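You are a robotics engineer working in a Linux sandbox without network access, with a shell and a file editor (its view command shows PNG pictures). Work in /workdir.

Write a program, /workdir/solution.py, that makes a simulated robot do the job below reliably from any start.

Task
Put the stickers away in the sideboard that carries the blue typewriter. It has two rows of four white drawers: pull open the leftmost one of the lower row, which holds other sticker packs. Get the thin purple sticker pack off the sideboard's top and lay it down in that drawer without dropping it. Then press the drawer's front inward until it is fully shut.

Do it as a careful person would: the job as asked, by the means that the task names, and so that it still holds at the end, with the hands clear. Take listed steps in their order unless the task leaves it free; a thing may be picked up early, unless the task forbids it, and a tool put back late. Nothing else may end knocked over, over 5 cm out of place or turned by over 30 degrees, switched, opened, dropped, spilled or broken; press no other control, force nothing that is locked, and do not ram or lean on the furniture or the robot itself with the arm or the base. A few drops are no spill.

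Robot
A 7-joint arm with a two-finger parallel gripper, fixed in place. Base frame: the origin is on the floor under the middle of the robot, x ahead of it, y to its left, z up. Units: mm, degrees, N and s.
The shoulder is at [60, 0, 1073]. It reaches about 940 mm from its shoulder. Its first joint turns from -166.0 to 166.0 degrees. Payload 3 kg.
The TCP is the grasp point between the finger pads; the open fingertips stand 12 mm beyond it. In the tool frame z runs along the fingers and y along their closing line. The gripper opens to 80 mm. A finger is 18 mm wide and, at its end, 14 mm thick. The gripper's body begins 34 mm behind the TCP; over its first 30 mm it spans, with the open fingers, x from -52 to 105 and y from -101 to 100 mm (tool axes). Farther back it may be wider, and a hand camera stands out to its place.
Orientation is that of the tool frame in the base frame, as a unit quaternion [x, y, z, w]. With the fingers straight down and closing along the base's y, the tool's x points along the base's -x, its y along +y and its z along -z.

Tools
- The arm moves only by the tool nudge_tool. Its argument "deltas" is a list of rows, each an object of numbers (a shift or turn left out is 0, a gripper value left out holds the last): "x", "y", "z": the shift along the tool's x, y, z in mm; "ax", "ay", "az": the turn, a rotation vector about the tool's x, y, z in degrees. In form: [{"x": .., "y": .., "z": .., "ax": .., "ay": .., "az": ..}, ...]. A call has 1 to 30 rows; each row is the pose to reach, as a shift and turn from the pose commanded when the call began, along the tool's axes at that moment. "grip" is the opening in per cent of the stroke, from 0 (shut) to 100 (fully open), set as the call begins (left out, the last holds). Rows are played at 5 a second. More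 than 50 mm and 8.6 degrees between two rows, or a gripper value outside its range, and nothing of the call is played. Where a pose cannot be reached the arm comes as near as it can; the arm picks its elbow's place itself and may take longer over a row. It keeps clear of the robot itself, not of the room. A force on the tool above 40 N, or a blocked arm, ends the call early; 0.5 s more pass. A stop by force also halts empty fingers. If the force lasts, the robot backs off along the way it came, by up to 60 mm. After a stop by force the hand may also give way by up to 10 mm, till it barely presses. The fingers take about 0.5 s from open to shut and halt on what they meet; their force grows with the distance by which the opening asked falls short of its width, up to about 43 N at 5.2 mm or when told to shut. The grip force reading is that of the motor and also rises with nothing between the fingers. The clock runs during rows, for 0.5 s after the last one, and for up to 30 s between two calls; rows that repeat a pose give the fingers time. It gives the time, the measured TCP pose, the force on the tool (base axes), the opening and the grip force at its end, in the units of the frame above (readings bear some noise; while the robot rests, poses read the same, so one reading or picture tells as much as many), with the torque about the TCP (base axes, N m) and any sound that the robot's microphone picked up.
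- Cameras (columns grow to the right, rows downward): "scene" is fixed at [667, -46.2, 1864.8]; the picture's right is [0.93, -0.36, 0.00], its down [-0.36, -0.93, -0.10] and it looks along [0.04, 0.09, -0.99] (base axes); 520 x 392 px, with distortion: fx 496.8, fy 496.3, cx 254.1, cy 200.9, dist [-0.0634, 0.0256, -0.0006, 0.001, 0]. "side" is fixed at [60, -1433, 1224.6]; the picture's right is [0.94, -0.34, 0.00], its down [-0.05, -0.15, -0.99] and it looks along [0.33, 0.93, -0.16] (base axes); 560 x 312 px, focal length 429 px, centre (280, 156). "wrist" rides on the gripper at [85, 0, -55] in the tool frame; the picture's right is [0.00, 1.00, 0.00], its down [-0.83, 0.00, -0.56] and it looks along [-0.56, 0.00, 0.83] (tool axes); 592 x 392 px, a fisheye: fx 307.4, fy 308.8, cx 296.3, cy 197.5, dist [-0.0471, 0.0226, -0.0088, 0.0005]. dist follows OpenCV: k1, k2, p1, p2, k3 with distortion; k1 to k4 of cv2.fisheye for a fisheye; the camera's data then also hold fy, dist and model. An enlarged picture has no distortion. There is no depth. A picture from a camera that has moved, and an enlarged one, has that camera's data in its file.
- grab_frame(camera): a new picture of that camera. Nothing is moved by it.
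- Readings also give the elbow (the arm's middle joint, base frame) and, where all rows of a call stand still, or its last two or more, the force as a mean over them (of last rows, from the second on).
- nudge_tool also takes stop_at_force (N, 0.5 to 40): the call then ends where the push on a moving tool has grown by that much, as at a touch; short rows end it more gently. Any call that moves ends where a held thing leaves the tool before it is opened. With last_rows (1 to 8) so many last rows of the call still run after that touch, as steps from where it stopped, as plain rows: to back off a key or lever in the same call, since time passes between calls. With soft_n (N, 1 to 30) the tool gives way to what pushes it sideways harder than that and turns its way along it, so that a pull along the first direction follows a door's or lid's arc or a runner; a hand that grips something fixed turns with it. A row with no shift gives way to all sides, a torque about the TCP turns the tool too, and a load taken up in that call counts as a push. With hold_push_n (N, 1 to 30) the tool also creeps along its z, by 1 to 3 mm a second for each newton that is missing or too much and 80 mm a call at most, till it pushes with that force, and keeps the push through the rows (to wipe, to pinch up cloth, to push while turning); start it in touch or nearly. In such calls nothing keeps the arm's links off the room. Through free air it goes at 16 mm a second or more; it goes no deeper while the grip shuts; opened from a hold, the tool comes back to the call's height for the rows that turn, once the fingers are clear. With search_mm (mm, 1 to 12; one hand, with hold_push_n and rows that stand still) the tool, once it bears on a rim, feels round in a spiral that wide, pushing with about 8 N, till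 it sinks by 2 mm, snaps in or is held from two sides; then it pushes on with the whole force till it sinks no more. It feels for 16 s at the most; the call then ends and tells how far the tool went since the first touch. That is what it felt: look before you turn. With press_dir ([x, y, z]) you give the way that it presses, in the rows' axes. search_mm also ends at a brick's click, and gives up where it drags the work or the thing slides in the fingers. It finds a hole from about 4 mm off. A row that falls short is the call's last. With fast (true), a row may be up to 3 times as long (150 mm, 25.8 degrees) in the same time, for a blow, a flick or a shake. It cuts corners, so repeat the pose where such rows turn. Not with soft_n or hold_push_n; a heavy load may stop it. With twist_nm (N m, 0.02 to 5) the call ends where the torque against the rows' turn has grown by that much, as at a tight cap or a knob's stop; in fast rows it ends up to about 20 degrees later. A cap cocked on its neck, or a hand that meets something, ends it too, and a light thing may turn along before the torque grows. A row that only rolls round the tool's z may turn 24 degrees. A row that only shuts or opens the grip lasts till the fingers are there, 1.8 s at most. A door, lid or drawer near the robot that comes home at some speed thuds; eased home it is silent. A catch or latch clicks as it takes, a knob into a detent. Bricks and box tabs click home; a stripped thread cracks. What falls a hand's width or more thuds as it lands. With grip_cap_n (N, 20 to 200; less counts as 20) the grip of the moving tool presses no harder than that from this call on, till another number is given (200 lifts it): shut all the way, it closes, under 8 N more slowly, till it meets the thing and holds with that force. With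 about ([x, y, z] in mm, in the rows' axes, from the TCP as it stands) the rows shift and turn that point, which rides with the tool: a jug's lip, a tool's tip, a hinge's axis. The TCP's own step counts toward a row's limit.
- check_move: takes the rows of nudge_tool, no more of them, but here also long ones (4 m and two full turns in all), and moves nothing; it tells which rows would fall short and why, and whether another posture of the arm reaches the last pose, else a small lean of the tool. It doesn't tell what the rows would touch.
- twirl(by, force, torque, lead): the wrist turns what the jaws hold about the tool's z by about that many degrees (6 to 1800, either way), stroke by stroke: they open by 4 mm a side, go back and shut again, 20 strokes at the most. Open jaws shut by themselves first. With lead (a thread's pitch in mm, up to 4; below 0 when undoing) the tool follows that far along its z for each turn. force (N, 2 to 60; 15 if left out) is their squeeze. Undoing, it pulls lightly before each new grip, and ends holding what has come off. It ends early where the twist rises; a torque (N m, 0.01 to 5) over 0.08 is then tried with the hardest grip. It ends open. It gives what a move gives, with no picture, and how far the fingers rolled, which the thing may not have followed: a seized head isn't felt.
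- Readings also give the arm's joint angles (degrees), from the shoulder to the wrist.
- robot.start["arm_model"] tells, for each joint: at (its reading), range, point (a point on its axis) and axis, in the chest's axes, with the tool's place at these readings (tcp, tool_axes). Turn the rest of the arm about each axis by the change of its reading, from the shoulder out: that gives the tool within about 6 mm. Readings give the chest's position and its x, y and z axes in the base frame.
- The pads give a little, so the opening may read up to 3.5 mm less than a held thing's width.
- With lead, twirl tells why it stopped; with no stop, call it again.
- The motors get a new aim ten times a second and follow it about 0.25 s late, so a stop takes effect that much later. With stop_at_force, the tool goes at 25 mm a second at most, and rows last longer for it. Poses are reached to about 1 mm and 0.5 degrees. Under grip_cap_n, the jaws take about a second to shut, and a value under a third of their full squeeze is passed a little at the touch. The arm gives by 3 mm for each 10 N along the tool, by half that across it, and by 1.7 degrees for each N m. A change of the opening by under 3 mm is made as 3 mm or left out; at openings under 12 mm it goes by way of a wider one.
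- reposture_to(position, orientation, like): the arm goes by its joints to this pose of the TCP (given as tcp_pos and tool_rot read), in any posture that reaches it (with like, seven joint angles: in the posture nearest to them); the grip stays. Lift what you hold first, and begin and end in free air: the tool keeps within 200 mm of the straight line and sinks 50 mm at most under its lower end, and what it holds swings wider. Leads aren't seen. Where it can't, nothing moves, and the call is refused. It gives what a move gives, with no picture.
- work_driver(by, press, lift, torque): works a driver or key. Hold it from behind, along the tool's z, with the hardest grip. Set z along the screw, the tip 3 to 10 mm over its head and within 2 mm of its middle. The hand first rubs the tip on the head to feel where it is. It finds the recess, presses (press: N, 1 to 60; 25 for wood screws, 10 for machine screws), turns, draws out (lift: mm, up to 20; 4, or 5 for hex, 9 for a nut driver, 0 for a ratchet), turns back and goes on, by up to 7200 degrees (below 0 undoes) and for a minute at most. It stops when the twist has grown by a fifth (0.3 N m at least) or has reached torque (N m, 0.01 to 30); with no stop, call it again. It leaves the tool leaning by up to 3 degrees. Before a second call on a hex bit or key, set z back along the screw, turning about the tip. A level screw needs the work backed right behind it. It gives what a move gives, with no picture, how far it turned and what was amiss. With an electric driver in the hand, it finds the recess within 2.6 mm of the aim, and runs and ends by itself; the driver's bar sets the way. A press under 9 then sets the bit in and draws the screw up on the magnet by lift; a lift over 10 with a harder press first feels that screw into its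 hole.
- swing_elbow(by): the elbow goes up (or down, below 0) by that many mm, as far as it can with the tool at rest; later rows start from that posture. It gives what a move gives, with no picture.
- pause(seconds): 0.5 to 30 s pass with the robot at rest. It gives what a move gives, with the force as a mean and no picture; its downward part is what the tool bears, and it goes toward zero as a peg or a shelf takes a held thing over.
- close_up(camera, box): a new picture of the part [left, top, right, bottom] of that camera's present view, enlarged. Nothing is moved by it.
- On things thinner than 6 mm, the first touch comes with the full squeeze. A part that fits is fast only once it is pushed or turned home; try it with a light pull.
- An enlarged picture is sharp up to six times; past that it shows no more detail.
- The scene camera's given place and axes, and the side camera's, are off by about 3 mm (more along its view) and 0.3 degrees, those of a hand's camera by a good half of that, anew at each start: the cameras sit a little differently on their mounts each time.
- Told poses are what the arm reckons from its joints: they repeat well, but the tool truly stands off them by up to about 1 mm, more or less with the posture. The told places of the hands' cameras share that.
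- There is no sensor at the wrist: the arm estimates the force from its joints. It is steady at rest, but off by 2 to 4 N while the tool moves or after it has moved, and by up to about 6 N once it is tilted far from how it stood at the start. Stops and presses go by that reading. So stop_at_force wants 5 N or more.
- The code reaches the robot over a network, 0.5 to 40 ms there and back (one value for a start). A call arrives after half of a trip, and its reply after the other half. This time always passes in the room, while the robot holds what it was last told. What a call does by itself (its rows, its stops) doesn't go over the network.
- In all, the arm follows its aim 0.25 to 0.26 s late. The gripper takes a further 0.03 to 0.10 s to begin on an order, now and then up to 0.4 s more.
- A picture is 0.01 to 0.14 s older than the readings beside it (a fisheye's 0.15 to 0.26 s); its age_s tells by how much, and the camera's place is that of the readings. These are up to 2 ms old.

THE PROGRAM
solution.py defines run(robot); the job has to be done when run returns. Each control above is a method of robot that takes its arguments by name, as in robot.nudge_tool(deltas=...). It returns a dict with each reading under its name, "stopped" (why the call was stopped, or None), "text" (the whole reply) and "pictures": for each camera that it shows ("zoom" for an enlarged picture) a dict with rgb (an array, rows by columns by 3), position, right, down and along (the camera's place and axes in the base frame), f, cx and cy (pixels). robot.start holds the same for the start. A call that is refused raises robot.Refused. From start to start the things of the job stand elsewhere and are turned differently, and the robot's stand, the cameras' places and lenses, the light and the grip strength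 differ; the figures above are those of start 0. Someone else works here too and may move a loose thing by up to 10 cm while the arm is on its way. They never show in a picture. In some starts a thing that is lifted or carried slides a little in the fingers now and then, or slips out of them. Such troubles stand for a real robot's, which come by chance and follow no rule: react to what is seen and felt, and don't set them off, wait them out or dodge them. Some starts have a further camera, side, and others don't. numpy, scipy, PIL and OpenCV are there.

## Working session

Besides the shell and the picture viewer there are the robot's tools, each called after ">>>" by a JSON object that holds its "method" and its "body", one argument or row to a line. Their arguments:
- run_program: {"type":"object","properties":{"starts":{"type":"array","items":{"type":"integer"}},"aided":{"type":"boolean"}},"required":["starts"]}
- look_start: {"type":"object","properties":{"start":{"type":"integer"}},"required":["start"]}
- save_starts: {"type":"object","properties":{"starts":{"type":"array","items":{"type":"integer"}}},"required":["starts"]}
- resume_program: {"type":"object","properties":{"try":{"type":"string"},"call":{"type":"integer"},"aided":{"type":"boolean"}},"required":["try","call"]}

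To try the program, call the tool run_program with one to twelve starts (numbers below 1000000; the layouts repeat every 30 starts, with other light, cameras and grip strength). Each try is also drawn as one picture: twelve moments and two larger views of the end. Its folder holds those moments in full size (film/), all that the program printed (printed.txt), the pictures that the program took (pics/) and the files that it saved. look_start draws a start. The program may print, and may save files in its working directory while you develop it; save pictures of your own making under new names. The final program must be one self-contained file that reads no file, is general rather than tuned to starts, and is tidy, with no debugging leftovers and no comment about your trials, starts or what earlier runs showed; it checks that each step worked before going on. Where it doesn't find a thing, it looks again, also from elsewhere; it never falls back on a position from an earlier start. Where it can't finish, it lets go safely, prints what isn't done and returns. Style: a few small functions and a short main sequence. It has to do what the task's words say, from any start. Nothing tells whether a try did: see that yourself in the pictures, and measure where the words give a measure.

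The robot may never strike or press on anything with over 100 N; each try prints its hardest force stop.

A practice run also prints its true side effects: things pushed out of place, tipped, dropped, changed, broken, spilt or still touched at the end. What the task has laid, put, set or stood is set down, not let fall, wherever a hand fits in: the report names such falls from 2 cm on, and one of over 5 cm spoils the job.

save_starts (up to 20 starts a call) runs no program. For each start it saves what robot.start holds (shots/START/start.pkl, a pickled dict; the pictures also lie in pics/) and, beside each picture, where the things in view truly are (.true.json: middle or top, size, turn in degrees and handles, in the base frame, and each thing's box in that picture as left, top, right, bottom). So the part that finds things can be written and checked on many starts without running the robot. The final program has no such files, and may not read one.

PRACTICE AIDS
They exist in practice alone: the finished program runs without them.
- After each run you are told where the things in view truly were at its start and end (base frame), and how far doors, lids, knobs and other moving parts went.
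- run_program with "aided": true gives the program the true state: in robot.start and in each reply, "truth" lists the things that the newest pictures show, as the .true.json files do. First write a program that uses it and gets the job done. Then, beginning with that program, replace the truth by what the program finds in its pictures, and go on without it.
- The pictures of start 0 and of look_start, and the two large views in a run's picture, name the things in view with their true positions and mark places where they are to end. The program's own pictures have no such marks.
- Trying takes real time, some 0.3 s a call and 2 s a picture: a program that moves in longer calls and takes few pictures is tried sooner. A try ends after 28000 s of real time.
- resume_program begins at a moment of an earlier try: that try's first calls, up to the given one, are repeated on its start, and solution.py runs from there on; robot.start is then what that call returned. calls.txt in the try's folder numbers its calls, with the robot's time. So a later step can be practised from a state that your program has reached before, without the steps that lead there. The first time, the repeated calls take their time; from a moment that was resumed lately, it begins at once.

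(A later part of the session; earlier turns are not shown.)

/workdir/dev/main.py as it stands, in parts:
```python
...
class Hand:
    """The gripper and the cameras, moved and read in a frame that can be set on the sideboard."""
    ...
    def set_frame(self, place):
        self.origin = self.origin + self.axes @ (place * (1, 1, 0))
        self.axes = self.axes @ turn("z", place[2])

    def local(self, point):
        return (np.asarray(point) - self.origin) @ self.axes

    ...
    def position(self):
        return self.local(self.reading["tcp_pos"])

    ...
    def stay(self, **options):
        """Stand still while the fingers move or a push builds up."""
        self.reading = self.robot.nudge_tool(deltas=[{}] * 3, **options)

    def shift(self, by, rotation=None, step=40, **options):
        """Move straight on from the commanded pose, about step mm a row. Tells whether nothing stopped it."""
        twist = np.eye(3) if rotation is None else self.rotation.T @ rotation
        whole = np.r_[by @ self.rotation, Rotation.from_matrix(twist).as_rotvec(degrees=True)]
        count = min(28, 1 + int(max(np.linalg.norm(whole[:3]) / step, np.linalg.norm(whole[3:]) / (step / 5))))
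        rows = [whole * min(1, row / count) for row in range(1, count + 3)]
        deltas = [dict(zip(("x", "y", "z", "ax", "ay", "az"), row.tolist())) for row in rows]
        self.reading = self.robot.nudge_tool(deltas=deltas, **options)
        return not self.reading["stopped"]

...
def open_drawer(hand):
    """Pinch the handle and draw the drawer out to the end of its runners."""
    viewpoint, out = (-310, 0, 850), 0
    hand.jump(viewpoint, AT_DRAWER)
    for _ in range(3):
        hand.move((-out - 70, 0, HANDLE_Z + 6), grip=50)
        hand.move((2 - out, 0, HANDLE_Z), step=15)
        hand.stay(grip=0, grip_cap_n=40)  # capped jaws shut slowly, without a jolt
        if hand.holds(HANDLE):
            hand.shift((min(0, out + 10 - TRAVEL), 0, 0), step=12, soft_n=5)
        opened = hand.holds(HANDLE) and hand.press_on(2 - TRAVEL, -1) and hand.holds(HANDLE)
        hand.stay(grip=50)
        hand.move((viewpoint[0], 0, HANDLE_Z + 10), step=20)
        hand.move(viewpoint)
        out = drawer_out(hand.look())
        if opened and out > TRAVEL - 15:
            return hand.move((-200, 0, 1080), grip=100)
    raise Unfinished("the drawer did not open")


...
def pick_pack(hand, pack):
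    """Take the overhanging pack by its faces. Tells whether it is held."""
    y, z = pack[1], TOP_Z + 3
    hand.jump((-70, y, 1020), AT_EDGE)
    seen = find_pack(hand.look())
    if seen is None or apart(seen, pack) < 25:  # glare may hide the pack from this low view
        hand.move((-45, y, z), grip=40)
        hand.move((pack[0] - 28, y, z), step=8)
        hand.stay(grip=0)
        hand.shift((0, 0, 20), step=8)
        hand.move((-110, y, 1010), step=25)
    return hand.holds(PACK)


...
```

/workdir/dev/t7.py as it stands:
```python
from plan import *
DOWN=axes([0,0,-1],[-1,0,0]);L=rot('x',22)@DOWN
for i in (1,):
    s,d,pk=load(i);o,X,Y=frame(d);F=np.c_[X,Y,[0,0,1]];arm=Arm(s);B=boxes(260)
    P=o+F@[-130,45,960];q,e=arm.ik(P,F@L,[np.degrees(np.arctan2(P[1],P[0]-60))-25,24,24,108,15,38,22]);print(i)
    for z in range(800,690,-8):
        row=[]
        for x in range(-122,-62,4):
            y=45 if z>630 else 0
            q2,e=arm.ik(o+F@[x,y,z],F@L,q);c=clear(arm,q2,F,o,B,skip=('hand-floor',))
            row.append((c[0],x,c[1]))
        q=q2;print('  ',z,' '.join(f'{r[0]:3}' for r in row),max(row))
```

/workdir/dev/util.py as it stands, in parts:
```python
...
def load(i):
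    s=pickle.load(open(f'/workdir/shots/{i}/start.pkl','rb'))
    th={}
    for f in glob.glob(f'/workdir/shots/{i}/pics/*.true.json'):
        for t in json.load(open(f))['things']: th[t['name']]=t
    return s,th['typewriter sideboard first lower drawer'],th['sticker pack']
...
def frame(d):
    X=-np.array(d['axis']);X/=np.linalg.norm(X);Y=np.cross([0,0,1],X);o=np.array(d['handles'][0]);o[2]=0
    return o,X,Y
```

```bash
cd /workdir; for i in 10 33; do echo == $i; grep "open_drawer\|pick_pack\|put_back\|find_pack\|touch_down" runs/018_start$i/log.txt | grep -v "jump\|drag_pack\|look" | sed 's/stow_pack\///; s/slide_pack_to_edge\///' | sed -E 's/\[-?[0-9]+, .*\]//' | cut -c1-130; done
```

```text
== 10
8 open_drawer t 11.5 [-69.7  -0.6 688. ] F [2.7 0.3 1.3] w 40.0 0.1  
9 open_drawer t 13.4 [  1.8   0.2 682.3] F [1.4 0.  1.5] w 40.0 0.1  
10 open_drawer/stay t 15.4 [  1.3   0.3 681.3] F [-1.9 -1.6  2.1] w 11.8 34.4  
11 open_drawer t 20.5 [-240.4   -0.5  681. ] F [ 3.3 -3.4  0.8] w 11.8 34.0  
12 open_drawer/press_on t 25.2 [-258.8   -0.6  681.4] F [ 1.4 -5.1  2.1] w 11.8 34.0  stopped in row 21: the force on the tool cha
13 open_drawer/stay t 27.7 [-258.8   -0.6  680.1] F [ 2.7 -0.3  1.5] w 39.7 0.0  
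14 open_drawer t 29.2 [-310.3    1.2  692.3] F [ 2.8 -0.1  1.4] w 39.7 0.1  
15 open_drawer t 30.9 [-309.8   -0.4  850. ] F [1.8 0.5 1.3] w 39.7 0.0  
17 open_drawer t 33.2 [-199.5   -0.  1079.9] F [1.6 0.2 0.9] w 79.7 0.0  
   = find_pack [ 152.5 -464.   354.9]
   = find_pack [ 151.5 -463.8  355. ]
   = find_pack [  86. -590.  360.]
   = find_pack [  31.5 -592.   360. ]
   = find_pack [  37.5 -594.   360.4]
46 pick_pack t 73.8 [ -45.1 -591.3  952.6] F [ 1.3 -1.1  2. ] w 32.0 0.1  
47 pick_pack t 76.1 [   3.5 -592.1  953.1] F [ 2.  -0.7  2.7] w 32.0 0.2  
48 pick_pack/stay t 77.4 [   3.5 -592.1  953.5] F [ 2.3 -1.3  2.3] w 5.1 34.2  
49 pick_pack t 78.9 [   3.2 -592.3  973.6] F [ 2.1 -0.7 -0.6] w 5.1 34.0  
50 pick_pack t 80.8 [-110.2 -591.9 1009.4] F [2.7 0.7 2.5] w 5.1 33.7  
54 lay_pack/put_back t 89.1 [-129.9   29.8  999.8] F [ 1.1 -0.4 -0.9] w 5.1 34.0  
57 lay_pack/put_back t 96.0 [   2.9 -591.7  972.7] F [2.5 0.7 2.4] w 5.1 34.6  
58 lay_pack/put_back t 97.5 [   2.5 -591.7  953.4] F [ 1.3 -0.9  2.4] w 5.1 33.7  
59 lay_pack/put_back/stay t 98.8 [   2.4 -591.8  953.4] F [ 1.3 -1.   2.6] w 32.0 0.1  
60 lay_pack/put_back t 100.7 [ -69.5 -591.5  952.7] F [ 3.9 -0.9  1.4] w 32.0 0.1  
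   = find_pack [  34. -591.  360.]
   = find_pack [  30.8 -591.8    0.3]
   = find_pack [  37.5 -593.5  360.7]
70 pick_pack t 116.3 [ -45.2 -592.2  952.3] F [ 1.6 -0.1  3.1] w 31.7 0.1  
71 pick_pack t 118.6 [   3.2 -591.7  954. ] F [ 1.6 -0.1  2.4] w 31.7 0.0  
72 pick_pack/stay t 119.9 [   3.2 -591.7  953.9] F [ 1.6 -0.1  2.5] w 5.1 34.4  
73 pick_pack t 121.4 [   3.  -591.7  973.3] F [ 2.7  0.9 -0.6] w 5.1 34.3  
74 pick_pack t 123.3 [-109.8 -591.4 1010.1] F [ 2.8 -0.6 -0.7] w 5.1 34.5  
80 lay_pack/lay_pack/set_down/touch_down t 146.2 [-76.9  45.6 654.8] F [0.6 0.1 1.2] w 5.1 34.2  stopped in row 21: the force on t
81 lay_pack/lay_pack/set_down/touch_down t 147.2 [-76.9  45.8 654.4] F [2.  0.9 1.2] w 5.1 33.7  stopped in row 3: the force on th
   = find_pack [-75.7  64.6  90.9]
== 33
8 open_drawer t 11.8 [-70.6  -0.3 688.3] F [-2.3  0.6 -2.3] w 40.0 0.0  
9 open_drawer t 13.7 [  2.7   0.1 682.1] F [-1.5  1.9 -1.9] w 40.0 0.1  
10 open_drawer/stay t 15.0 [  2.5   0.2 681.9] F [-1.7  1.6 -1.8] w 11.7 33.1  
11 open_drawer t 20.1 [-240.    -0.1  681.7] F [ 2.5  1.  -1.2] w 11.7 32.5  
12 open_drawer/press_on t 24.7 [-257.7   -0.3  681.7] F [-1.6  0.5 -1.6] w 11.7 32.7  stopped in row 20: the force on the tool cha
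13 open_drawer/stay t 26.0 [-257.6    0.   682.7] F [-1.   0.2 -2.4] w 39.8 0.0  
14 open_drawer t 27.5 [-310.9    0.4  691.7] F [-2.9  2.1 -0.8] w 39.8 0.0  
15 open_drawer t 29.2 [-309.6   -0.6  850. ] F [-1.5  0.3 -1.3] w 39.8 0.2  
17 open_drawer t 31.6 [-198.9   -0.7 1080. ] F [-1.5  2.8 -1.4] w 79.6 0.1  
   = find_pack None
   = find_pack [ 150.8 -400.   355.4]
   = find_pack [  33. -595.  360.]
   = find_pack [  35.5 -597.   360. ]
36 pick_pack t 62.0 [ -45.3 -594.9  953.3] F [-2.4  0.6 -0.3] w 31.6 0.0  
37 pick_pack t 64.3 [   4.6 -594.8  952.9] F [-2.4  1.5 -4.1] w 31.6 0.1  
38 pick_pack/stay t 65.6 [   4.6 -594.8  953.3] F [-2.6  1.3 -2.9] w 5.0 33.2  
39 pick_pack t 67.1 [   5.1 -594.8  972.9] F [-2.7  1.  -2.1] w 5.0 32.4  
40 pick_pack t 69.0 [-110.2 -594.7 1009.5] F [-1.7  0.5 -3. ] w 5.0 33.2  
44 lay_pack/put_back t 77.2 [-130.1   29.6 1000.5] F [-1.2  1.6  1.4] w 5.0 32.9  
47 lay_pack/put_back t 83.9 [   2.5 -595.4  972.5] F [-3.6 -1.4 -2.8] w 5.0 33.3  
48 lay_pack/put_back t 85.4 [   2.8 -594.6  953.5] F [-2.  -0.8 -1.3] w 5.0 33.1  
49 lay_pack/put_back/stay t 86.7 [   2.8 -594.6  953.5] F [-2.  -0.9 -1.5] w 31.9 0.0  
50 lay_pack/put_back t 88.7 [ -69.8 -594.8  952.6] F [-4.   1.9 -3.1] w 31.9 0.2  
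   = find_pack [  26.2 -603.3  346.8]
   = find_pack [  30.2 -599.2  347.5]
   = find_pack [  87. -594.  360.]
   = find_pack [  31.  -594.5  360. ]
   = find_pack [  33.5 -596.5  360.4]
80 pick_pack t 129.8 [ -44.6 -594.5  952.7] F [-1.9 -1.  -3. ] w 32.1 0.0  
81 pick_pack t 132.0 [   2.6 -595.   953.3] F [ 0.  -0.1 -0.7] w 32.1 0.2  
82 pick_pack/stay t 133.3 [   2.6 -595.   953.5] F [0.2 0.7 0. ] w 5.0 33.2  
83 pick_pack t 134.8 [   2.3 -595.   973.4] F [-1.1 -0.8 -1.5] w 5.0 33.4  
84 pick_pack t 136.7 [-109.9 -594.2 1009.5] F [-3.1  0.7 -2.2] w 5.0 33.2  
90 lay_pack/lay_pack/set_down/touch_down t 158.5 [-78.4  44.5 668.3] F [-0.1 -0.   0.9] w 5.0 33.0  stopped in row 16: the force o
91 lay_pack/lay_pack/set_down/touch_down t 159.6 [-77.9  44.4 667.8] F [-1.  -0.3 -0.3] w 5.0 33.3  stopped in row 3: the force on
   = find_pack [-44.9  50.5 264.1]
```

```bash
cd /workdir; cat > solution.py <<'E'
def run(robot):
    for cap in (200, 40, 30, 20):
        a=robot.nudge_tool(deltas=[{}], grip=100, grip_cap_n=cap)
        b=robot.nudge_tool(deltas=[{}], grip=0)
        print(cap, round(b['clock']-a['clock'],2), b['width'], b['finger_force'])
        a=robot.nudge_tool(deltas=[{}], grip=100)
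        b=robot.nudge_tool(deltas=[{'x':1}], grip=0)
        print('   moving', round(b['clock']-a['clock'],2), b['width'], b['finger_force'])
E
```

```text
(no output)
```

>>> {"method": "run_program", "body": {
  "starts": [10]
}}

```text
start 10: the program ran to its end; ended at 21 s after 16 calls; force stops 0; side effects: none; picture: runs/019_start10/film.png
truly, at the start (base frame, mm): typewriter sideboard first lower drawer middle [414.0, 872.0, 635.0], slid to 0.0 (shut 0.0, open 260.0); sticker pack middle [739.0, 548.0, 952.0], turned 40.0 degrees
truly, at the end (base frame, mm): typewriter sideboard first lower drawer middle [414.0, 872.0, 635.0], slid to 0.0 (shut 0.0, open 260.0); sticker pack middle [739.0, 548.0, 952.0], turned 40.0 degrees
truly, parts that move: typewriter sideboard first lower drawer slides from 0 (shut) to 260 (open) mm: 0 at the start, 0 to 0 on the way, 0 at the end
200 1.1 0.0 26.7
   moving 1.2 0.0 26.3
40 1.1 0.0 25.4
   moving 1.2 0.0 26.2
30 2.3 0.3 0.0
   moving 1.2 34.6 0.1
20 3.1 0.0 0.1
   moving 1.2 45.4 0.0
```

```bash
cd /workdir/dev; python - <<'E'
s=open('main.py').read()
s=s.replace('''        hand.stay(grip=0, grip_cap_n=40)  # capped jaws shut slowly, without a jolt
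''','''        hand.pinch()
''')
s=s.replace('''        hand.stay(grip=0)
        hand.shift((0, 0, 20), step=8)''','''        hand.pinch()
        hand.shift((0, 0, 20), step=8)''')
s=s.replace('''    def shift(self, by,''','''    def pinch(self):
        """Shut the fingers slowly, so that they meet the thing without a jolt, and then squeeze in full."""
        for cap in (20, 200):
            self.stay(grip=0, grip_cap_n=cap)

    def shift(self, by,''')
open('main.py','w').write(s)
E
grep -n "pinch()" main.py; cat main.py log.py > ../solution.py
```

```text
305:        hand.pinch()
394:        hand.pinch()
```

>>> {"method": "run_program", "body": {
  "starts": [29,34,40,41,49,66,70,79]
}}

```text
start 29: the program ran to its end; ended at 133 s after 68 calls; force stops 0; side effects: none; picture: runs/020_start29/film.png
truly, at the start (base frame, mm): typewriter sideboard first lower drawer middle [860.0, 273.0, 635.0], slid to 0.0 (shut 0.0, open 260.0); sticker pack middle [802.0, -80.0, 952.0], turned -5.0 degrees
truly, at the end (base frame, mm): typewriter sideboard first lower drawer middle [860.0, 273.0, 635.0], slid to -0.0 (shut 0.0, open 260.0); sticker pack middle [888.0, 332.0, 592.0], turned 89.0 degrees; typewriter sideboard first upper drawer middle [860.0, 273.0, 813.0], slid to 0.0 (shut 0.0, open 260.0); space bar middle [791.0, 310.0, 984.0], slid to -0.0 (shut 0.0, open 8.0); letter n key middle [810.0, 276.0, 992.0], slid to -0.0 (shut 0.0, open 9.0); letter m key middle [810.0, 254.0, 992.0], slid to -0.0 (shut 0.0, open 9.0); letter b key middle [810.0, 299.0, 992.0], slid to -0.0 (shut 0.0, open 9.0); letter v key middle [810.0, 321.0, 992.0], slid to -0.0 (shut 0.0, open 9.0); letter c key middle [810.0, 344.0, 992.0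], slid to -0.0 (shut 0.0, open 9.0); letter x key middle [810.0, 366.0, 992.0], slid to -0.0 (shut 0.0, open 9.0); letter z key middle [810.0, 389.0, 992.0], slid to -0.0 (shut 0.0, open 9.0); letter j key middle [831.0, 265.0, 1001.0], slid to -0.0 (shut 0.0, open 9.0); letter h key middle [831.0, 287.0, 1001.0], slid to -0.0 (shut 0.0, open 9.0); letter k key middle [831.0, 242.0, 1001.0], slid to -0.0 (shut 0.0, open 9.0); letter g key middle [831.0, 310.0, 1001.0], slid to -0.0 (shut 0.0, open 9.0); letter l key middle [831.0, 220.0, 1001.0], slid to -0.0 (shut 0.0, open 9.0)
truly, parts that move: typewriter sideboard first lower drawer slides from 0 (shut) to 260 (open) mm: 0 at the start, 0 to 260 on the way, -0 at the end; space bar slides from 0 (shut) to 8 (open) mm: -0 at the start, -0 to -0 on the way, -0 at the end; letter m key slides from 0 (shut) to 9 (open) mm: -0 at the start, -0 to -0 on the way, -0 at the end; letter n key slides from 0 (shut) to 9 (open) mm: -0 at the start, -0 to -0 on the way, -0 at the end; letter b key slides from 0 (shut) to 9 (open) mm: -0 at the start, -0 to -0 on the way, -0 at the end; letter v key slides from 0 (shut) to 9 (open) mm: -0 at the start, -0 to -0 on the way, -0 at the end; letter c key slides from 0 (shut) to 9 (open) mm: -0 at the start, -0 to -0 on the way, -0 at the end; letter k key slides from 0 (shut) to 9 (open) mm: -0 at the start, -0 to -0 on the way, -0 at the end

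start 34: the program ran to its end; ended at 149 s after 78 calls; force stops 0; side effects: none; picture: runs/020_start34/film.png
truly, at the start (base frame, mm): typewriter sideboard first lower drawer middle [344.0, 872.0, 635.0], slid to 0.0 (shut 0.0, open 260.0); sticker pack middle [500.0, 716.0, 952.0], turned 40.0 degrees
truly, at the end (base frame, mm): typewriter sideboard first lower drawer middle [344.0, 872.0, 635.0], slid to -0.0 (shut 0.0, open 260.0); sticker pack middle [340.0, 951.0, 592.0], turned 121.0 degrees; typewriter sideboard first upper drawer middle [344.0, 872.0, 813.0], slid to 0.0 (shut 0.0, open 260.0); space bar middle [269.0, 849.0, 984.0], slid to -0.0 (shut 0.0, open 8.0); letter n key middle [307.0, 839.0, 992.0], slid to -0.0 (shut 0.0, open 9.0); letter m key middle [323.0, 823.0, 992.0], slid to -0.0 (shut 0.0, open 9.0); letter b key middle [291.0, 855.0, 992.0], slid to -0.0 (shut 0.0, open 9.0); letter v key middle [275.0, 871.0, 992.0], slid to -0.0 (shut 0.0, open 9.0); letter c key middle [259.0, 887.0, 992.0], slid to -0.0 (shut 0.0, open 9.0); letter x key middle [243.0, 902.0, 992.0], slid to -0.0 (shut 0.0, open 9.0); letter z key middle [227.0, 918.0, 992.0], slid to -0.0 (shut 0.0, open 9.0); letter j key middle [330.0, 846.0, 1001.0], slid to -0.0 (shut 0.0, open 9.0); letter h key middle [314.0, 862.0, 1001.0], slid to -0.0 (shut 0.0, open 9.0); letter k key middle [345.0, 830.0, 1001.0], slid to -0.0 (shut 0.0, open 9.0); letter g key middle [298.0, 878.0, 1001.0], slid to -0.0 (shut 0.0, open 9.0); letter l key middle [361.0, 814.0, 1001.0], slid to -0.0 (shut 0.0, open 9.0)
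truly, parts that move: typewriter sideboard first lower drawer slides from 0 (shut) to 260 (open) mm: 0 at the start, 0 to 260 on the way, -0 at the end; space bar slides from 0 (shut) to 8 (open) mm: -0 at the start, -0 to -0 on the way, -0 at the end; letter m key slides from 0 (shut) to 9 (open) mm: -0 at the start, -0 to -0 on the way, -0 at the end; letter n key slides from 0 (shut) to 9 (open) mm: -0 at the start, -0 to -0 on the way, -0 at the end; letter b key slides from 0 (shut) to 9 (open) mm: -0 at the start, -0 to -0 on the way, -0 at the end; letter v key slides from 0 (shut) to 9 (open) mm: -0 at the start, -0 to -0 on the way, -0 at the end; letter c key slides from 0 (shut) to 9 (open) mm: -0 at the start, -0 to -0 on the way, -0 at the end; letter k key slides from 0 (shut) to 9 (open) mm: -0 at the start, -0 to -0 on the way, -0 at the end

start 40: the program ran to its end; ended at 150 s after 78 calls; force stops 0; side effects: none; picture: runs/020_start40/film.png
truly, at the start (base frame, mm): typewriter sideboard first lower drawer middle [415.0, 872.0, 635.0], slid to 0.0 (shut 0.0, open 260.0); sticker pack middle [740.0, 547.0, 952.0], turned 40.0 degrees
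truly, at the end (base frame, mm): typewriter sideboard first lower drawer middle [415.0, 872.0, 635.0], slid to -0.0 (shut 0.0, open 260.0); sticker pack middle [389.0, 936.0, 592.0], turned 133.0 degrees; typewriter sideboard first upper drawer middle [415.0, 872.0, 813.0], slid to 0.0 (shut 0.0, open 260.0); space bar middle [340.0, 849.0, 984.0], slid to -0.0 (shut 0.0, open 8.0); letter n key middle [377.0, 839.0, 992.0], slid to -0.0 (shut 0.0, open 9.0); letter b key middle [362.0, 855.0, 992.0], slid to -0.0 (shut 0.0, open 9.0); letter m key middle [393.0, 823.0, 992.0], slid to -0.0 (shut 0.0, open 9.0); letter v key middle [346.0, 871.0, 992.0], slid to -0.0 (shut 0.0, open 9.0); letter c key middle [330.0, 887.0, 992.0], slid to -0.0 (shut 0.0, open 9.0); letter x key middle [314.0, 902.0, 992.0], slid to -0.0 (shut 0.0, open 9.0); letter z key middle [298.0, 918.0, 992.0], slid to -0.0 (shut 0.0, open 9.0); letter h key middle [384.0, 862.0, 1001.0], slid to -0.0 (shut 0.0, open 9.0); letter j key middle [400.0, 846.0, 1001.0], slid to -0.0 (shut 0.0, open 9.0); letter g key middle [368.0, 878.0, 1001.0], slid to -0.0 (shut 0.0, open 9.0); letter k key middle [416.0, 830.0, 1001.0], slid to -0.0 (shut 0.0, open 9.0); letter f key middle [352.0, 893.0, 1001.0], slid to -0.0 (shut 0.0, open 9.0)
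truly, parts that move: typewriter sideboard first lower drawer slides from 0 (shut) to 260 (open) mm: 0 at the start, 0 to 260 on the way, -0 at the end; space bar slides from 0 (shut) to 8 (open) mm: -0 at the start, -0 to -0 on the way, -0 at the end; letter m key slides from 0 (shut) to 9 (open) mm: -0 at the start, -0 to -0 on the way, -0 at the end; letter n key slides from 0 (shut) to 9 (open) mm: -0 at the start, -0 to -0 on the way, -0 at the end; letter b key slides from 0 (shut) to 9 (open) mm: -0 at the start, -0 to -0 on the way, -0 at the end; letter v key slides from 0 (shut) to 9 (open) mm: -0 at the start, -0 to -0 on the way, -0 at the end; letter c key slides from 0 (shut) to 9 (open) mm: -0 at the start, -0 to -0 on the way, -0 at the end; letter k key slides from 0 (shut) to 9 (open) mm: -0 at the start, -0 to -0 on the way, -0 at the end

start 41: the program ran to its end; ended at 136 s after 68 calls; force stops 0; side effects: none; picture: runs/020_start41/film.png
truly, at the start (base frame, mm): typewriter sideboard first lower drawer middle [860.0, 323.0, 635.0], slid to 0.0 (shut 0.0, open 260.0); sticker pack middle [860.0, -195.0, 952.0], turned -5.0 degrees
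truly, at the end (base frame, mm): typewriter sideboard first lower drawer middle [860.0, 323.0, 635.0], slid to -0.0 (shut 0.0, open 260.0); sticker pack middle [885.0, 386.0, 592.0], turned 90.0 degrees; typewriter sideboard first upper drawer middle [860.0, 323.0, 813.0], slid to 0.0 (shut 0.0, open 260.0); space bar middle [791.0, 360.0, 984.0], slid to -0.0 (shut 0.0, open 8.0); letter n key middle [810.0, 326.0, 992.0], slid to -0.0 (shut 0.0, open 9.0); letter b key middle [810.0, 349.0, 992.0], slid to -0.0 (shut 0.0, open 9.0); letter v key middle [810.0, 371.0, 992.0], slid to -0.0 (shut 0.0, open 9.0); letter c key middle [810.0, 394.0, 992.0], slid to -0.0 (shut 0.0, open 9.0); letter x key middle [810.0, 416.0, 992.0], slid to -0.0 (shut 0.0, open 9.0); letter z key middle [810.0, 439.0, 992.0], slid to -0.0 (shut 0.0, open 9.0); letter j key middle [831.0, 315.0, 1001.0], slid to -0.0 (shut 0.0, open 9.0); letter h key middle [831.0, 337.0, 1001.0], slid to -0.0 (shut 0.0, open 9.0); letter k key middle [831.0, 292.0, 1001.0], slid to -0.0 (shut 0.0, open 9.0); letter g key middle [831.0, 360.0, 1001.0], slid to -0.0 (shut 0.0, open 9.0); letter f key middle [831.0, 382.0, 1001.0], slid to -0.0 (shut 0.0, open 9.0); letter d key middle [831.0, 405.0, 1001.0], slid to -0.0 (shut 0.0, open 9.0)
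truly, parts that move: typewriter sideboard first lower drawer slides from 0 (shut) to 260 (open) mm: 0 at the start, 0 to 260 on the way, -0 at the end; space bar slides from 0 (shut) to 8 (open) mm: -0 at the start, -0 to -0 on the way, -0 at the end; letter n key slides from 0 (shut) to 9 (open) mm: -0 at the start, -0 to -0 on the way, -0 at the end; letter b key slides from 0 (shut) to 9 (open) mm: -0 at the start, -0 to -0 on the way, -0 at the end; letter v key slides from 0 (shut) to 9 (open) mm: -0 at the start, -0 to -0 on the way, -0 at the end; letter c key slides from 0 (shut) to 9 (open) mm: -0 at the start, -0 to -0 on the way, -0 at the end; letter k key slides from 0 (shut) to 9 (open) mm: -0 at the start, -0 to -0 on the way, -0 at the end; letter j key slides from 0 (shut) to 9 (open) mm: -0 at the start, -0 to -0 on the way, -0 at the end

start 49: the program ran to its end; ended at 154 s after 79 calls; force stops 0; side effects: none; picture: runs/020_start49/film.png
truly, at the start (base frame, mm): typewriter sideboard first lower drawer middle [415.0, 872.0, 635.0], slid to 0.0 (shut 0.0, open 260.0); sticker pack middle [552.0, 735.0, 952.0], turned 40.0 degrees
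truly, at the end (base frame, mm): typewriter sideboard first lower drawer middle [415.0, 872.0, 635.0], slid to -0.0 (shut 0.0, open 260.0); sticker pack middle [392.0, 938.0, 592.0], turned 139.0 degrees; typewriter sideboard first upper drawer middle [415.0, 872.0, 813.0], slid to 0.0 (shut 0.0, open 260.0); space bar middle [340.0, 849.0, 984.0], slid to -0.0 (shut 0.0, open 8.0); letter n key middle [377.0, 839.0, 992.0], slid to -0.0 (shut 0.0, open 9.0); letter m key middle [393.0, 823.0, 992.0], slid to -0.0 (shut 0.0, open 9.0); letter b key middle [362.0, 855.0, 992.0], slid to -0.0 (shut 0.0, open 9.0); letter v key middle [346.0, 871.0, 992.0], slid to -0.0 (shut 0.0, open 9.0); letter c key middle [330.0, 887.0, 992.0], slid to -0.0 (shut 0.0, open 9.0); letter x key middle [314.0, 902.0, 992.0], slid to -0.0 (shut 0.0, open 9.0); letter z key middle [298.0, 918.0, 992.0], slid to -0.0 (shut 0.0, open 9.0); letter j key middle [400.0, 846.0, 1001.0], slid to -0.0 (shut 0.0, open 9.0); letter h key middle [384.0, 862.0, 1001.0], slid to -0.0 (shut 0.0, open 9.0); letter k key middle [416.0, 830.0, 1001.0], slid to -0.0 (shut 0.0, open 9.0); letter g key middle [368.0, 878.0, 1001.0], slid to -0.0 (shut 0.0, open 9.0); letter l key middle [432.0, 814.0, 1001.0], slid to -0.0 (shut 0.0, open 9.0)
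truly, parts that move: typewriter sideboard first lower drawer slides from 0 (shut) to 260 (open) mm: 0 at the start, 0 to 260 on the way, -0 at the end; space bar slides from 0 (shut) to 8 (open) mm: -0 at the start, -0 to -0 on the way, -0 at the end; letter m key slides from 0 (shut) to 9 (open) mm: -0 at the start, -0 to -0 on the way, -0 at the end; letter n key slides from 0 (shut) to 9 (open) mm: -0 at the start, -0 to -0 on the way, -0 at the end; letter b key slides from 0 (shut) to 9 (open) mm: -0 at the start, -0 to -0 on the way, -0 at the end; letter v key slides from 0 (shut) to 9 (open) mm: -0 at the start, -0 to -0 on the way, -0 at the end; letter c key slides from 0 (shut) to 9 (open) mm: -0 at the start, -0 to -0 on the way, -0 at the end; letter k key slides from 0 (shut) to 9 (open) mm: -0 at the start, -0 to -0 on the way, -0 at the end

start 66: the program ran to its end; ended at 137 s after 68 calls; force stops 0; side effects: none; picture: runs/020_start66/film.png
truly, at the start (base frame, mm): typewriter sideboard first lower drawer middle [344.0, 872.0, 635.0], slid to 0.0 (shut 0.0, open 260.0); sticker pack middle [554.0, 583.0, 952.0], turned 40.0 degrees
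truly, at the end (base frame, mm): typewriter sideboard first lower drawer middle [344.0, 872.0, 635.0], slid to -0.0 (shut 0.0, open 260.0); sticker pack middle [316.0, 935.0, 592.0], turned 134.0 degrees; typewriter sideboard first upper drawer middle [344.0, 872.0, 813.0], slid to 0.0 (shut 0.0, open 260.0); space bar middle [269.0, 849.0, 984.0], slid to -0.0 (shut 0.0, open 8.0); letter n key middle [307.0, 839.0, 992.0], slid to -0.0 (shut 0.0, open 9.0); letter m key middle [323.0, 823.0, 992.0], slid to -0.0 (shut 0.0, open 9.0); letter b key middle [291.0, 855.0, 992.0], slid to -0.0 (shut 0.0, open 9.0); letter v key middle [275.0, 871.0, 992.0], slid to -0.0 (shut 0.0, open 9.0); letter c key middle [259.0, 887.0, 992.0], slid to -0.0 (shut 0.0, open 9.0); letter x key middle [243.0, 902.0, 992.0], slid to -0.0 (shut 0.0, open 9.0); letter z key middle [227.0, 918.0, 992.0], slid to -0.0 (shut 0.0, open 9.0); letter j key middle [330.0, 846.0, 1001.0], slid to -0.0 (shut 0.0, open 9.0); letter h key middle [314.0, 862.0, 1001.0], slid to -0.0 (shut 0.0, open 9.0); letter k key middle [345.0, 830.0, 1001.0], slid to -0.0 (shut 0.0, open 9.0); letter g key middle [298.0, 878.0, 1001.0], slid to -0.0 (shut 0.0, open 9.0); letter l key middle [361.0, 814.0, 1001.0], slid to -0.0 (shut 0.0, open 9.0)
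truly, parts that move: typewriter sideboard first lower drawer slides from 0 (shut) to 260 (open) mm: 0 at the start, 0 to 260 on the way, -0 at the end; space bar slides from 0 (shut) to 8 (open) mm: -0 at the start, -0 to -0 on the way, -0 at the end; letter m key slides from 0 (shut) to 9 (open) mm: -0 at the start, -0 to -0 on the way, -0 at the end; letter n key slides from 0 (shut) to 9 (open) mm: -0 at the start, -0 to -0 on the way, -0 at the end; letter b key slides from 0 (shut) to 9 (open) mm: -0 at the start, -0 to -0 on the way, -0 at the end; letter v key slides from 0 (shut) to 9 (open) mm: -0 at the start, -0 to -0 on the way, -0 at the end; letter c key slides from 0 (shut) to 9 (open) mm: -0 at the start, -0 to -0 on the way, -0 at the end; letter k key slides from 0 (shut) to 9 (open) mm: -0 at the start, -0 to -0 on the way, -0 at the end

start 70: the program ran to its end; ended at 144 s after 79 calls; force stops 0; side effects: none; picture: runs/020_start70/film.png
truly, at the start (base frame, mm): typewriter sideboard first lower drawer middle [414.0, 872.0, 635.0], slid to 0.0 (shut 0.0, open 260.0); sticker pack middle [739.0, 548.0, 952.0], turned 40.0 degrees
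truly, at the end (base frame, mm): typewriter sideboard first lower drawer middle [414.0, 872.0, 635.0], slid to -0.0 (shut 0.0, open 260.0); sticker pack middle [390.0, 936.0, 592.0], turned 134.0 degrees; typewriter sideboard first upper drawer middle [414.0, 872.0, 813.0], slid to 0.0 (shut 0.0, open 260.0); space bar middle [340.0, 849.0, 984.0], slid to -0.0 (shut 0.0, open 8.0); letter n key middle [377.0, 839.0, 992.0], slid to -0.0 (shut 0.0, open 9.0); letter m key middle [393.0, 823.0, 992.0], slid to -0.0 (shut 0.0, open 9.0); letter b key middle [361.0, 855.0, 992.0], slid to -0.0 (shut 0.0, open 9.0); letter v key middle [345.0, 871.0, 992.0], slid to -0.0 (shut 0.0, open 9.0); letter c key middle [329.0, 887.0, 992.0], slid to -0.0 (shut 0.0, open 9.0); letter x key middle [313.0, 903.0, 992.0], slid to -0.0 (shut 0.0, open 9.0); letter z key middle [298.0, 918.0, 992.0], slid to -0.0 (shut 0.0, open 9.0); letter j key middle [400.0, 846.0, 1001.0], slid to -0.0 (shut 0.0, open 9.0); letter h key middle [384.0, 862.0, 1001.0], slid to -0.0 (shut 0.0, open 9.0); letter k key middle [416.0, 830.0, 1001.0], slid to -0.0 (shut 0.0, open 9.0); letter g key middle [368.0, 878.0, 1001.0], slid to -0.0 (shut 0.0, open 9.0); letter l key middle [432.0, 814.0, 1001.0], slid to -0.0 (shut 0.0, open 9.0)
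truly, parts that move: typewriter sideboard first lower drawer slides from 0 (shut) to 260 (open) mm: 0 at the start, 0 to 260 on the way, -0 at the end; space bar slides from 0 (shut) to 8 (open) mm: -0 at the start, -0 to -0 on the way, -0 at the end; letter m key slides from 0 (shut) to 9 (open) mm: -0 at the start, -0 to -0 on the way, -0 at the end; letter n key slides from 0 (shut) to 9 (open) mm: -0 at the start, -0 to -0 on the way, -0 at the end; letter b key slides from 0 (shut) to 9 (open) mm: -0 at the start, -0 to -0 on the way, -0 at the end; letter v key slides from 0 (shut) to 9 (open) mm: -0 at the start, -0 to -0 on the way, -0 at the end; letter c key slides from 0 (shut) to 9 (open) mm: -0 at the start, -0 to -0 on the way, -0 at the end; letter k key slides from 0 (shut) to 9 (open) mm: -0 at the start, -0 to -0 on the way, -0 at the end

start 79: the program ran to its end; ended at 147 s after 78 calls; force stops 0; side effects: none; picture: runs/020_start79/film.png
truly, at the start (base frame, mm): typewriter sideboard first lower drawer middle [414.0, 872.0, 635.0], slid to 0.0 (shut 0.0, open 260.0); sticker pack middle [552.0, 735.0, 952.0], turned 40.0 degrees
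truly, at the end (base frame, mm): typewriter sideboard first lower drawer middle [414.0, 872.0, 635.0], slid to -0.0 (shut 0.0, open 260.0); sticker pack middle [396.0, 932.0, 592.0], turned 135.0 degrees; typewriter sideboard first upper drawer middle [414.0, 872.0, 813.0], slid to 0.0 (shut 0.0, open 260.0); space bar middle [340.0, 849.0, 984.0], slid to -0.0 (shut 0.0, open 8.0); letter n key middle [377.0, 839.0, 992.0], slid to -0.0 (shut 0.0, open 9.0); letter m key middle [393.0, 823.0, 992.0], slid to -0.0 (shut 0.0, open 9.0); letter b key middle [361.0, 855.0, 992.0], slid to -0.0 (shut 0.0, open 9.0); letter v key middle [345.0, 871.0, 992.0], slid to -0.0 (shut 0.0, open 9.0); letter c key middle [329.0, 887.0, 992.0], slid to -0.0 (shut 0.0, open 9.0); letter x key middle [313.0, 903.0, 992.0], slid to -0.0 (shut 0.0, open 9.0); letter j key middle [400.0, 846.0, 1001.0], slid to -0.0 (shut 0.0, open 9.0); letter h key middle [384.0, 862.0, 1001.0], slid to -0.0 (shut 0.0, open 9.0); letter k key middle [416.0, 830.0, 1001.0], slid to -0.0 (shut 0.0, open 9.0); letter z key middle [298.0, 918.0, 992.0], slid to -0.0 (shut 0.0, open 9.0); letter g key middle [368.0, 878.0, 1001.0], slid to -0.0 (shut 0.0, open 9.0); letter l key middle [432.0, 814.0, 1001.0], slid to -0.0 (shut 0.0, open 9.0)
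truly, parts that move: typewriter sideboard first lower drawer slides from 0 (shut) to 260 (open) mm: 0 at the start, 0 to 260 on the way, -0 at the end; space bar slides from 0 (shut) to 8 (open) mm: -0 at the start, -0 to -0 on the way, -0 at the end; letter m key slides from 0 (shut) to 9 (open) mm: -0 at the start, -0 to -0 on the way, -0 at the end; letter n key slides from 0 (shut) to 9 (open) mm: -0 at the start, -0 to -0 on the way, -0 at the end; letter b key slides from 0 (shut) to 9 (open) mm: -0 at the start, -0 to -0 on the way, -0 at the end; letter v key slides from 0 (shut) to 9 (open) mm: -0 at the start, -0 to -0 on the way, -0 at the end; letter c key slides from 0 (shut) to 9 (open) mm: -0 at the start, -0 to -0 on the way, -0 at the end; letter k key slides from 0 (shut) to 9 (open) mm: -0 at the start, -0 to -0 on the way, -0 at the end
```

```bash
cd /workdir; for d in runs/020_*; do echo "${d#runs/}: $(cat $d/printed.txt) | top $(grep -A1 'locate_pack/look' $d/log.txt | grep find_pack | cut -d'[' -f2 | tr -s ' ' | tr '\n' ' ')| in $(grep -A1 'pack_in_drawer/look' $d/log.txt | grep find_pack | tr -s ' ' | cut -c13- | tr '\n' ' ')| down $(grep 'set_down/touch_down' $d/log.txt | tail -1 | cut -d'[' -f2 | cut -d']' -f1) | pinch $(grep 'pinch/stay' $d/log.txt | awk '{for(i=1;i<=NF;i++) if($i=="w") printf "%s/%s ", $(i+1), $(i+2)}')"; done; grep "set_down\|lay_pack/<gen" runs/020_start34/log.txt | sed -E 's/\[-?[0-9]+, .*\]//' | cut -c1-140
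```

```text
020_start29:  | top  98.6 -349.9 355.2]  33. -492.5 0. ] | in  [-78.5 60. 88.5] | down -78.1  44.3 652.  | pinch 12.0/20.1 12.0/20.4 4.9/18.5 4.9/30.9 
020_start34:  | top  152.8 -221.2 355. ]  85. -639.5 359.6]  32. -640. 360.4] | in  [-53.5 59.2 74.9] | down -77.3  44.5 673.3 | pinch 11.8/19.4 11.8/20.2 5.0/19.4 5.0/31.7 
020_start40:  | top  152.2 -465.5 354.8]  87.5 -589.5 360.4]  32. -591.5 360.4] | in  [-79.9 63.4 87.4] | down -77.8  44.7 653.7 | pinch 11.8/16.7 11.7/42.6 5.0/21.0 5.0/42.3 
020_start41:  | top  157.9 -523.4 355.5]  33. -545.5 359.3] | in  [-80.5 65. 90. ] | down -77.8  44.9 651.3 | pinch 11.8/21.1 11.7/35.1 5.0/21.0 5.0/35.0 
020_start49:  | top  150.9 -196.1 355. ]  86. -586.5 360.4]  31.5 -588.5 360. ] | in  [-77.2 63.7 92.4] | down -77.3  44.6 654.  | pinch 11.8/20.2 11.8/21.2 5.0/21.3 5.0/35.2 
020_start66:  | top  101. -356.6 355. ]  30.5 -639. 359.6] | in  [-81.7 65.1 89.1] | down -77.9  44.8 651.1 | pinch 11.9/19.7 11.9/19.6 5.0/18.7 5.0/31.0 
020_start70:  | top  152. -459. 355.2]  86.5 -581.5 360.3]  32. -581. 360.3] | in  [-78.6 65.5 88.5] | down -77.8  45.2 655.  | pinch 11.9/21.8 11.9/22.0 5.0/22.5 5.0/21.8 
020_start79:  | top  152.6 -187.8 355. ]  85. -577. 359.7]  31.5 -580. 360. ] | in  [-79.4 60.9 89.6] | down -78.3  45.4 653.  | pinch 11.8/22.4 11.8/21.8 5.0/22.2 5.0/21.9 
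55 stow_pack/lay_pack/<genexpr> t 97.4 [-107.3   45.5  880. ] F [-0.6  1.1 -1.2] w 5.0 31.7  
56 stow_pack/lay_pack/<genexpr> t 103.1 [-107.9   45.4  760. ] F [ 0.5 -1.3 -0.5] w 5.0 32.1  
57 stow_pack/lay_pack/<genexpr> t 106.3 [-77.9  44.  711.8] F [-0.6 -0.4  0.6] w 5.0 32.3  
58 stow_pack/lay_pack/set_down/touch_down t 109.9 [-77.4  45.  673.5] F [-0.4 -2.7  1.2] w 5.0 31.9  stopped in row 16: the force on the too
59 stow_pack/lay_pack/set_down/touch_down t 111.0 [-77.3  44.5 673.3] F [ 0.1 -1.2  1.7] w 5.0 31.9  stopped in row 3: the force on the tool
60 stow_pack/lay_pack/set_down/stay t 112.3 [-77.4  44.5 673.3] F [-0.1 -1.2  0.7] w 20.0 0.0  
61 stow_pack/lay_pack/set_down t 113.7 [-77.3  38.5 673.4] F [-0.6 -1.3  0.8] w 40.0 0.1  
62 stow_pack/lay_pack/set_down t 115.6 [-77.8  20.1 665.5] F [-0.3  0.3  0.4] w 40.0 0.0  
63 stow_pack/lay_pack/set_down t 117.7 [-78.1   8.1 644.6] F [-0.5  0.6  0.3] w 40.0 0.1  
64 stow_pack/lay_pack/set_down t 119.2 [-77.6  -3.6 644.8] F [-1.  -0.7 -0.2] w 40.0 0.1  
65 stow_pack/lay_pack/set_down t 121.0 [-77.9  24.1 687. ] F [-1.3 -0.6  0. ] w 40.0 0.0  
```

```bash
cd /workdir/dev; cat > h2.py <<'E'

def run(robot):
    hand=Hand(robot);hand.set_frame(np.array([FRAME]))
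    def show(n):
        r=robot.grab_frame(camera='wrist')
        for t in r.get('truth',[]):
            if t['name']=='sticker pack' and 'centre' in t and abs(t['centre'][2]-587)>1.5: print(n,hand.position.round(),'pack',hand.local(t['centre']).round(),t.get('tilt'))
    show('touch')
    hand.stay(grip=25);show('open')
    hand.shift((0, -6, 0), step=3, grip=50);show('a')
    for by in ((0, -18, -8), (0, -12, -20), (0, -12, 0)):
        hand.shift(by, step=4, stop_at_force=8);show('b')
    hand.shift((0, 28, 42), step=15);show('up')
E
FR=$(python -c "
from util import *
s,d,p=load(34);o,X,Y=frame(d);print(f'{o[0]},{o[1]},{np.degrees(np.arctan2(X[1],X[0]))}')"); sed -i "s/\[FRAME\]/[$FR]/" h2.py; cat main.py h2.py > ../solution.py; sed -n 57,60p ../runs/020_start34/calls.txt; grep "open_drawer" ../runs/020_start34/log.txt | sed -E 's/\[-?[0-9]+, .*\]//' | cut -c1-110 | sed -n 4,9p
```

```text
57 106.3 s nudge_tool
58 109.9 s nudge_tool
59 111.0 s nudge_tool
60 112.3 s nudge_tool
9 open_drawer t 14.2 [  1.7   0.6 682.3] F [-2.   3.1 -0.8] w 40.0 0.1  
10 open_drawer/pinch/stay t 17.1 [  1.4   0.5 681.6] F [-1.6  2.5 -1.3] w 11.8 19.4  
11 open_drawer/pinch/stay t 18.2 [  1.4   0.5 681.6] F [-2.   2.8 -1.3] w 11.8 20.2  
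12 open_drawer t 23.4 [-242.2   -0.4  681.5] F [-1.  -0.4  0.2] w 11.8 20.1  
13 open_drawer/press_on t 27.6 [-259.    -0.4  681.4] F [-1.3  0.7 -1.2] w 11.8 19.6  stopped in row 19: the f
14 open_drawer/stay t 29.7 [-258.7    0.9  680.5] F [-2.1  3.2 -0.9] w 39.8 0.0  
```

>>> {"method": "resume_program", "body": {
  "try": "020_start34",
  "call": 59,
  "aided": true
}}

```text
start 34: the program ran to its end; ended at 121 s after 13 calls; force stops 0; side effects: none; picture: runs/021_start34/film.png
truly, at the start (base frame, mm): typewriter sideboard first lower drawer middle [344.0, 872.0, 635.0], slid to 0.0 (shut 0.0, open 260.0); sticker pack middle [500.0, 716.0, 952.0], turned 40.0 degrees
truly, at the end (base frame, mm): typewriter sideboard first lower drawer middle [160.0, 688.0, 635.0], slid to 260.0 (shut 0.0, open 260.0); sticker pack middle [156.0, 768.0, 592.0], turned 121.0 degrees; typewriter sideboard first lower drawer top [189.0, 716.0, 584.0], turned -45.0 degrees; sticker pack middle [180.0, 710.0, 587.0], turned -44.0 degrees; sticker pack middle [112.0, 778.0, 587.0], turned -46.0 degrees; sticker pack middle [250.0, 640.0, 587.0], turned -43.0 degrees; typewriter sideboard first upper drawer middle [344.0, 872.0, 813.0], slid to 0.0 (shut 0.0, open 260.0); space bar middle [269.0, 849.0, 984.0], slid to -0.0 (shut 0.0, open 8.0); letter b key middle [291.0, 855.0, 992.0], slid to -0.0 (shut 0.0, open 9.0); letter v key middle [275.0, 871.0, 992.0], slid to -0.0 (shut 0.0, open 9.0); letter n key middle [307.0, 839.0, 992.0], slid to -0.0 (shut 0.0, open 9.0); letter c key middle [259.0, 887.0, 992.0], slid to -0.0 (shut 0.0, open 9.0); letter m key middle [323.0, 823.0, 992.0], slid to -0.0 (shut 0.0, open 9.0); letter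 x key middle [243.0, 902.0, 992.0], slid to -0.0 (shut 0.0, open 9.0); letter z key middle [227.0, 918.0, 992.0], slid to -0.0 (shut 0.0, open 9.0); letter g key middle [298.0, 878.0, 1001.0], slid to -0.0 (shut 0.0, open 9.0)
truly, parts that move: typewriter sideboard first lower drawer slides from 0 (shut) to 260 (open) mm: 0 at the start, 0 to 260 on the way, 260 at the end; space bar slides from 0 (shut) to 8 (open) mm: -0 at the start, -0 to -0 on the way, -0 at the end; letter m key slides from 0 (shut) to 9 (open) mm: -0 at the start, -0 to -0 on the way, -0 at the end; letter n key slides from 0 (shut) to 9 (open) mm: -0 at the start, -0 to -0 on the way, -0 at the end; letter b key slides from 0 (shut) to 9 (open) mm: -0 at the start, -0 to -0 on the way, -0 at the end; letter v key slides from 0 (shut) to 9 (open) mm: -0 at the start, -0 to -0 on the way, -0 at the end; letter c key slides from 0 (shut) to 9 (open) mm: -0 at the start, -0 to -0 on the way, -0 at the end; letter k key slides from 0 (shut) to 9 (open) mm: -0 at the start, -0 to -0 on the way, -0 at the end
touch [-76.  47. 673.] pack [-64.  56. 650.] 67
open [-76.  47. 673.] pack [-54.  60. 592.] 0
a [-77.  41. 674.] pack [-54.  60. 592.] 0
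b [-76.  23. 666.] pack [-54.  60. 592.] 0
b [-77.  11. 645.] pack [-54.  60. 592.] 0
b [-76.  -1. 645.] pack [-54.  60. 592.] 0
up [-77.  27. 687.] pack [-54.  60. 592.] 0
```

```bash
cd /workdir/dev; python - <<'E'
s=open('h2.py').read()
s=s.replace("    show('touch')\n","""    show('touch')
    for f in (8,12,16):
        hand.shift((0,0,654-hand.position[2]),step=2,stop_at_force=f,grip_cap_n=20);show(f'push{f}');print(hand.reading['finger_force'],hand.reading['width'],hand.reading['stopped'])
    hand.stay(grip_cap_n=200)
""")
open('h3.py','w').write(s)
E
cat main.py h3.py > ../solution.py; sed -i 's/for z in range(800,690,-8)/for z in range(700,640,-8)/; s/range(-122,-62,4)/range(-110,-42,4)/; s/for i in (1,)/for i in (4,12)/' t7.py; python t7.py
```

```text
4
   700  -5  -1   3   7  11  15  19  23  26  22  18  14  10   6   2  -2  -4 (26, -78, 'l7-uh')
   692  -5  -1   3   7  11  15  19  23  26  22  19  15  11   7   4   0  -1 (26, -78, 'l7-uh')
   684  -5  -1   3   7  11  15  19  23  26  22  18  14  10   6   2  -2  -4 (26, -78, 'l7-uh')
   676  -5  -1   3   7  11  15  19  23  26  22  18  14  10   6   2  -1  -3 (26, -78, 'l7-uh')
   668  -5  -1   3   7  11  15  19  23  26  22  18  14  10   7   3   0  -3 (26, -78, 'l7-uh')
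   660  -5  -1   3   7  11  15  19  23  26  22  18  14  10   6   2  -2  -6 (26, -78, 'l7-uh')
   652  -5  -1   3   7  11  15  19  23  26  22  18  14  10   6   3   1  -3 (26, -78, 'l7-uh')
   644  -5  -1   3   7  11  15  19  23  24  22  18  14  10   6   2   0   0 (24, -78, 'hand-sl')
12
   700  -5  -1   3   7  11  15  19  23  26  22  18  14  10   6   2  -2  -5 (26, -78, 'l7-uh')
   692  -5  -1   3   7  11  15  19  23  26  22  18  15  11   7   4   1  -2 (26, -78, 'l7-uh')
   684  -5  -1   3   7  11  15  19  23  26  22  18  14  10   6   2  -2  -4 (26, -78, 'l7-uh')
   676  -5  -1   3   7  11  15  19  23  26  22  18  14  10   6   2  -1  -5 (26, -78, 'l7-uh')
   668  -5  -1   3   7  11  15  19  23  26  22  18  14  10   6   2   1  -3 (26, -78, 'l7-uh')
   660  -5  -1   3   7  11  15  19  23  26  22  18  14  10   6   2  -2  -5 (26, -78, 'l7-uh')
   652  -5  -1   3   7  11  15  19  23  26  22  18  14  11   7   3  -1  -2 (26, -78, 'l7-uh')
   644  -5  -1   3   7  11  15  19  23  24  22  18  14  10   6   2  -2  -2 (24, -78, 'hand-sl')
```

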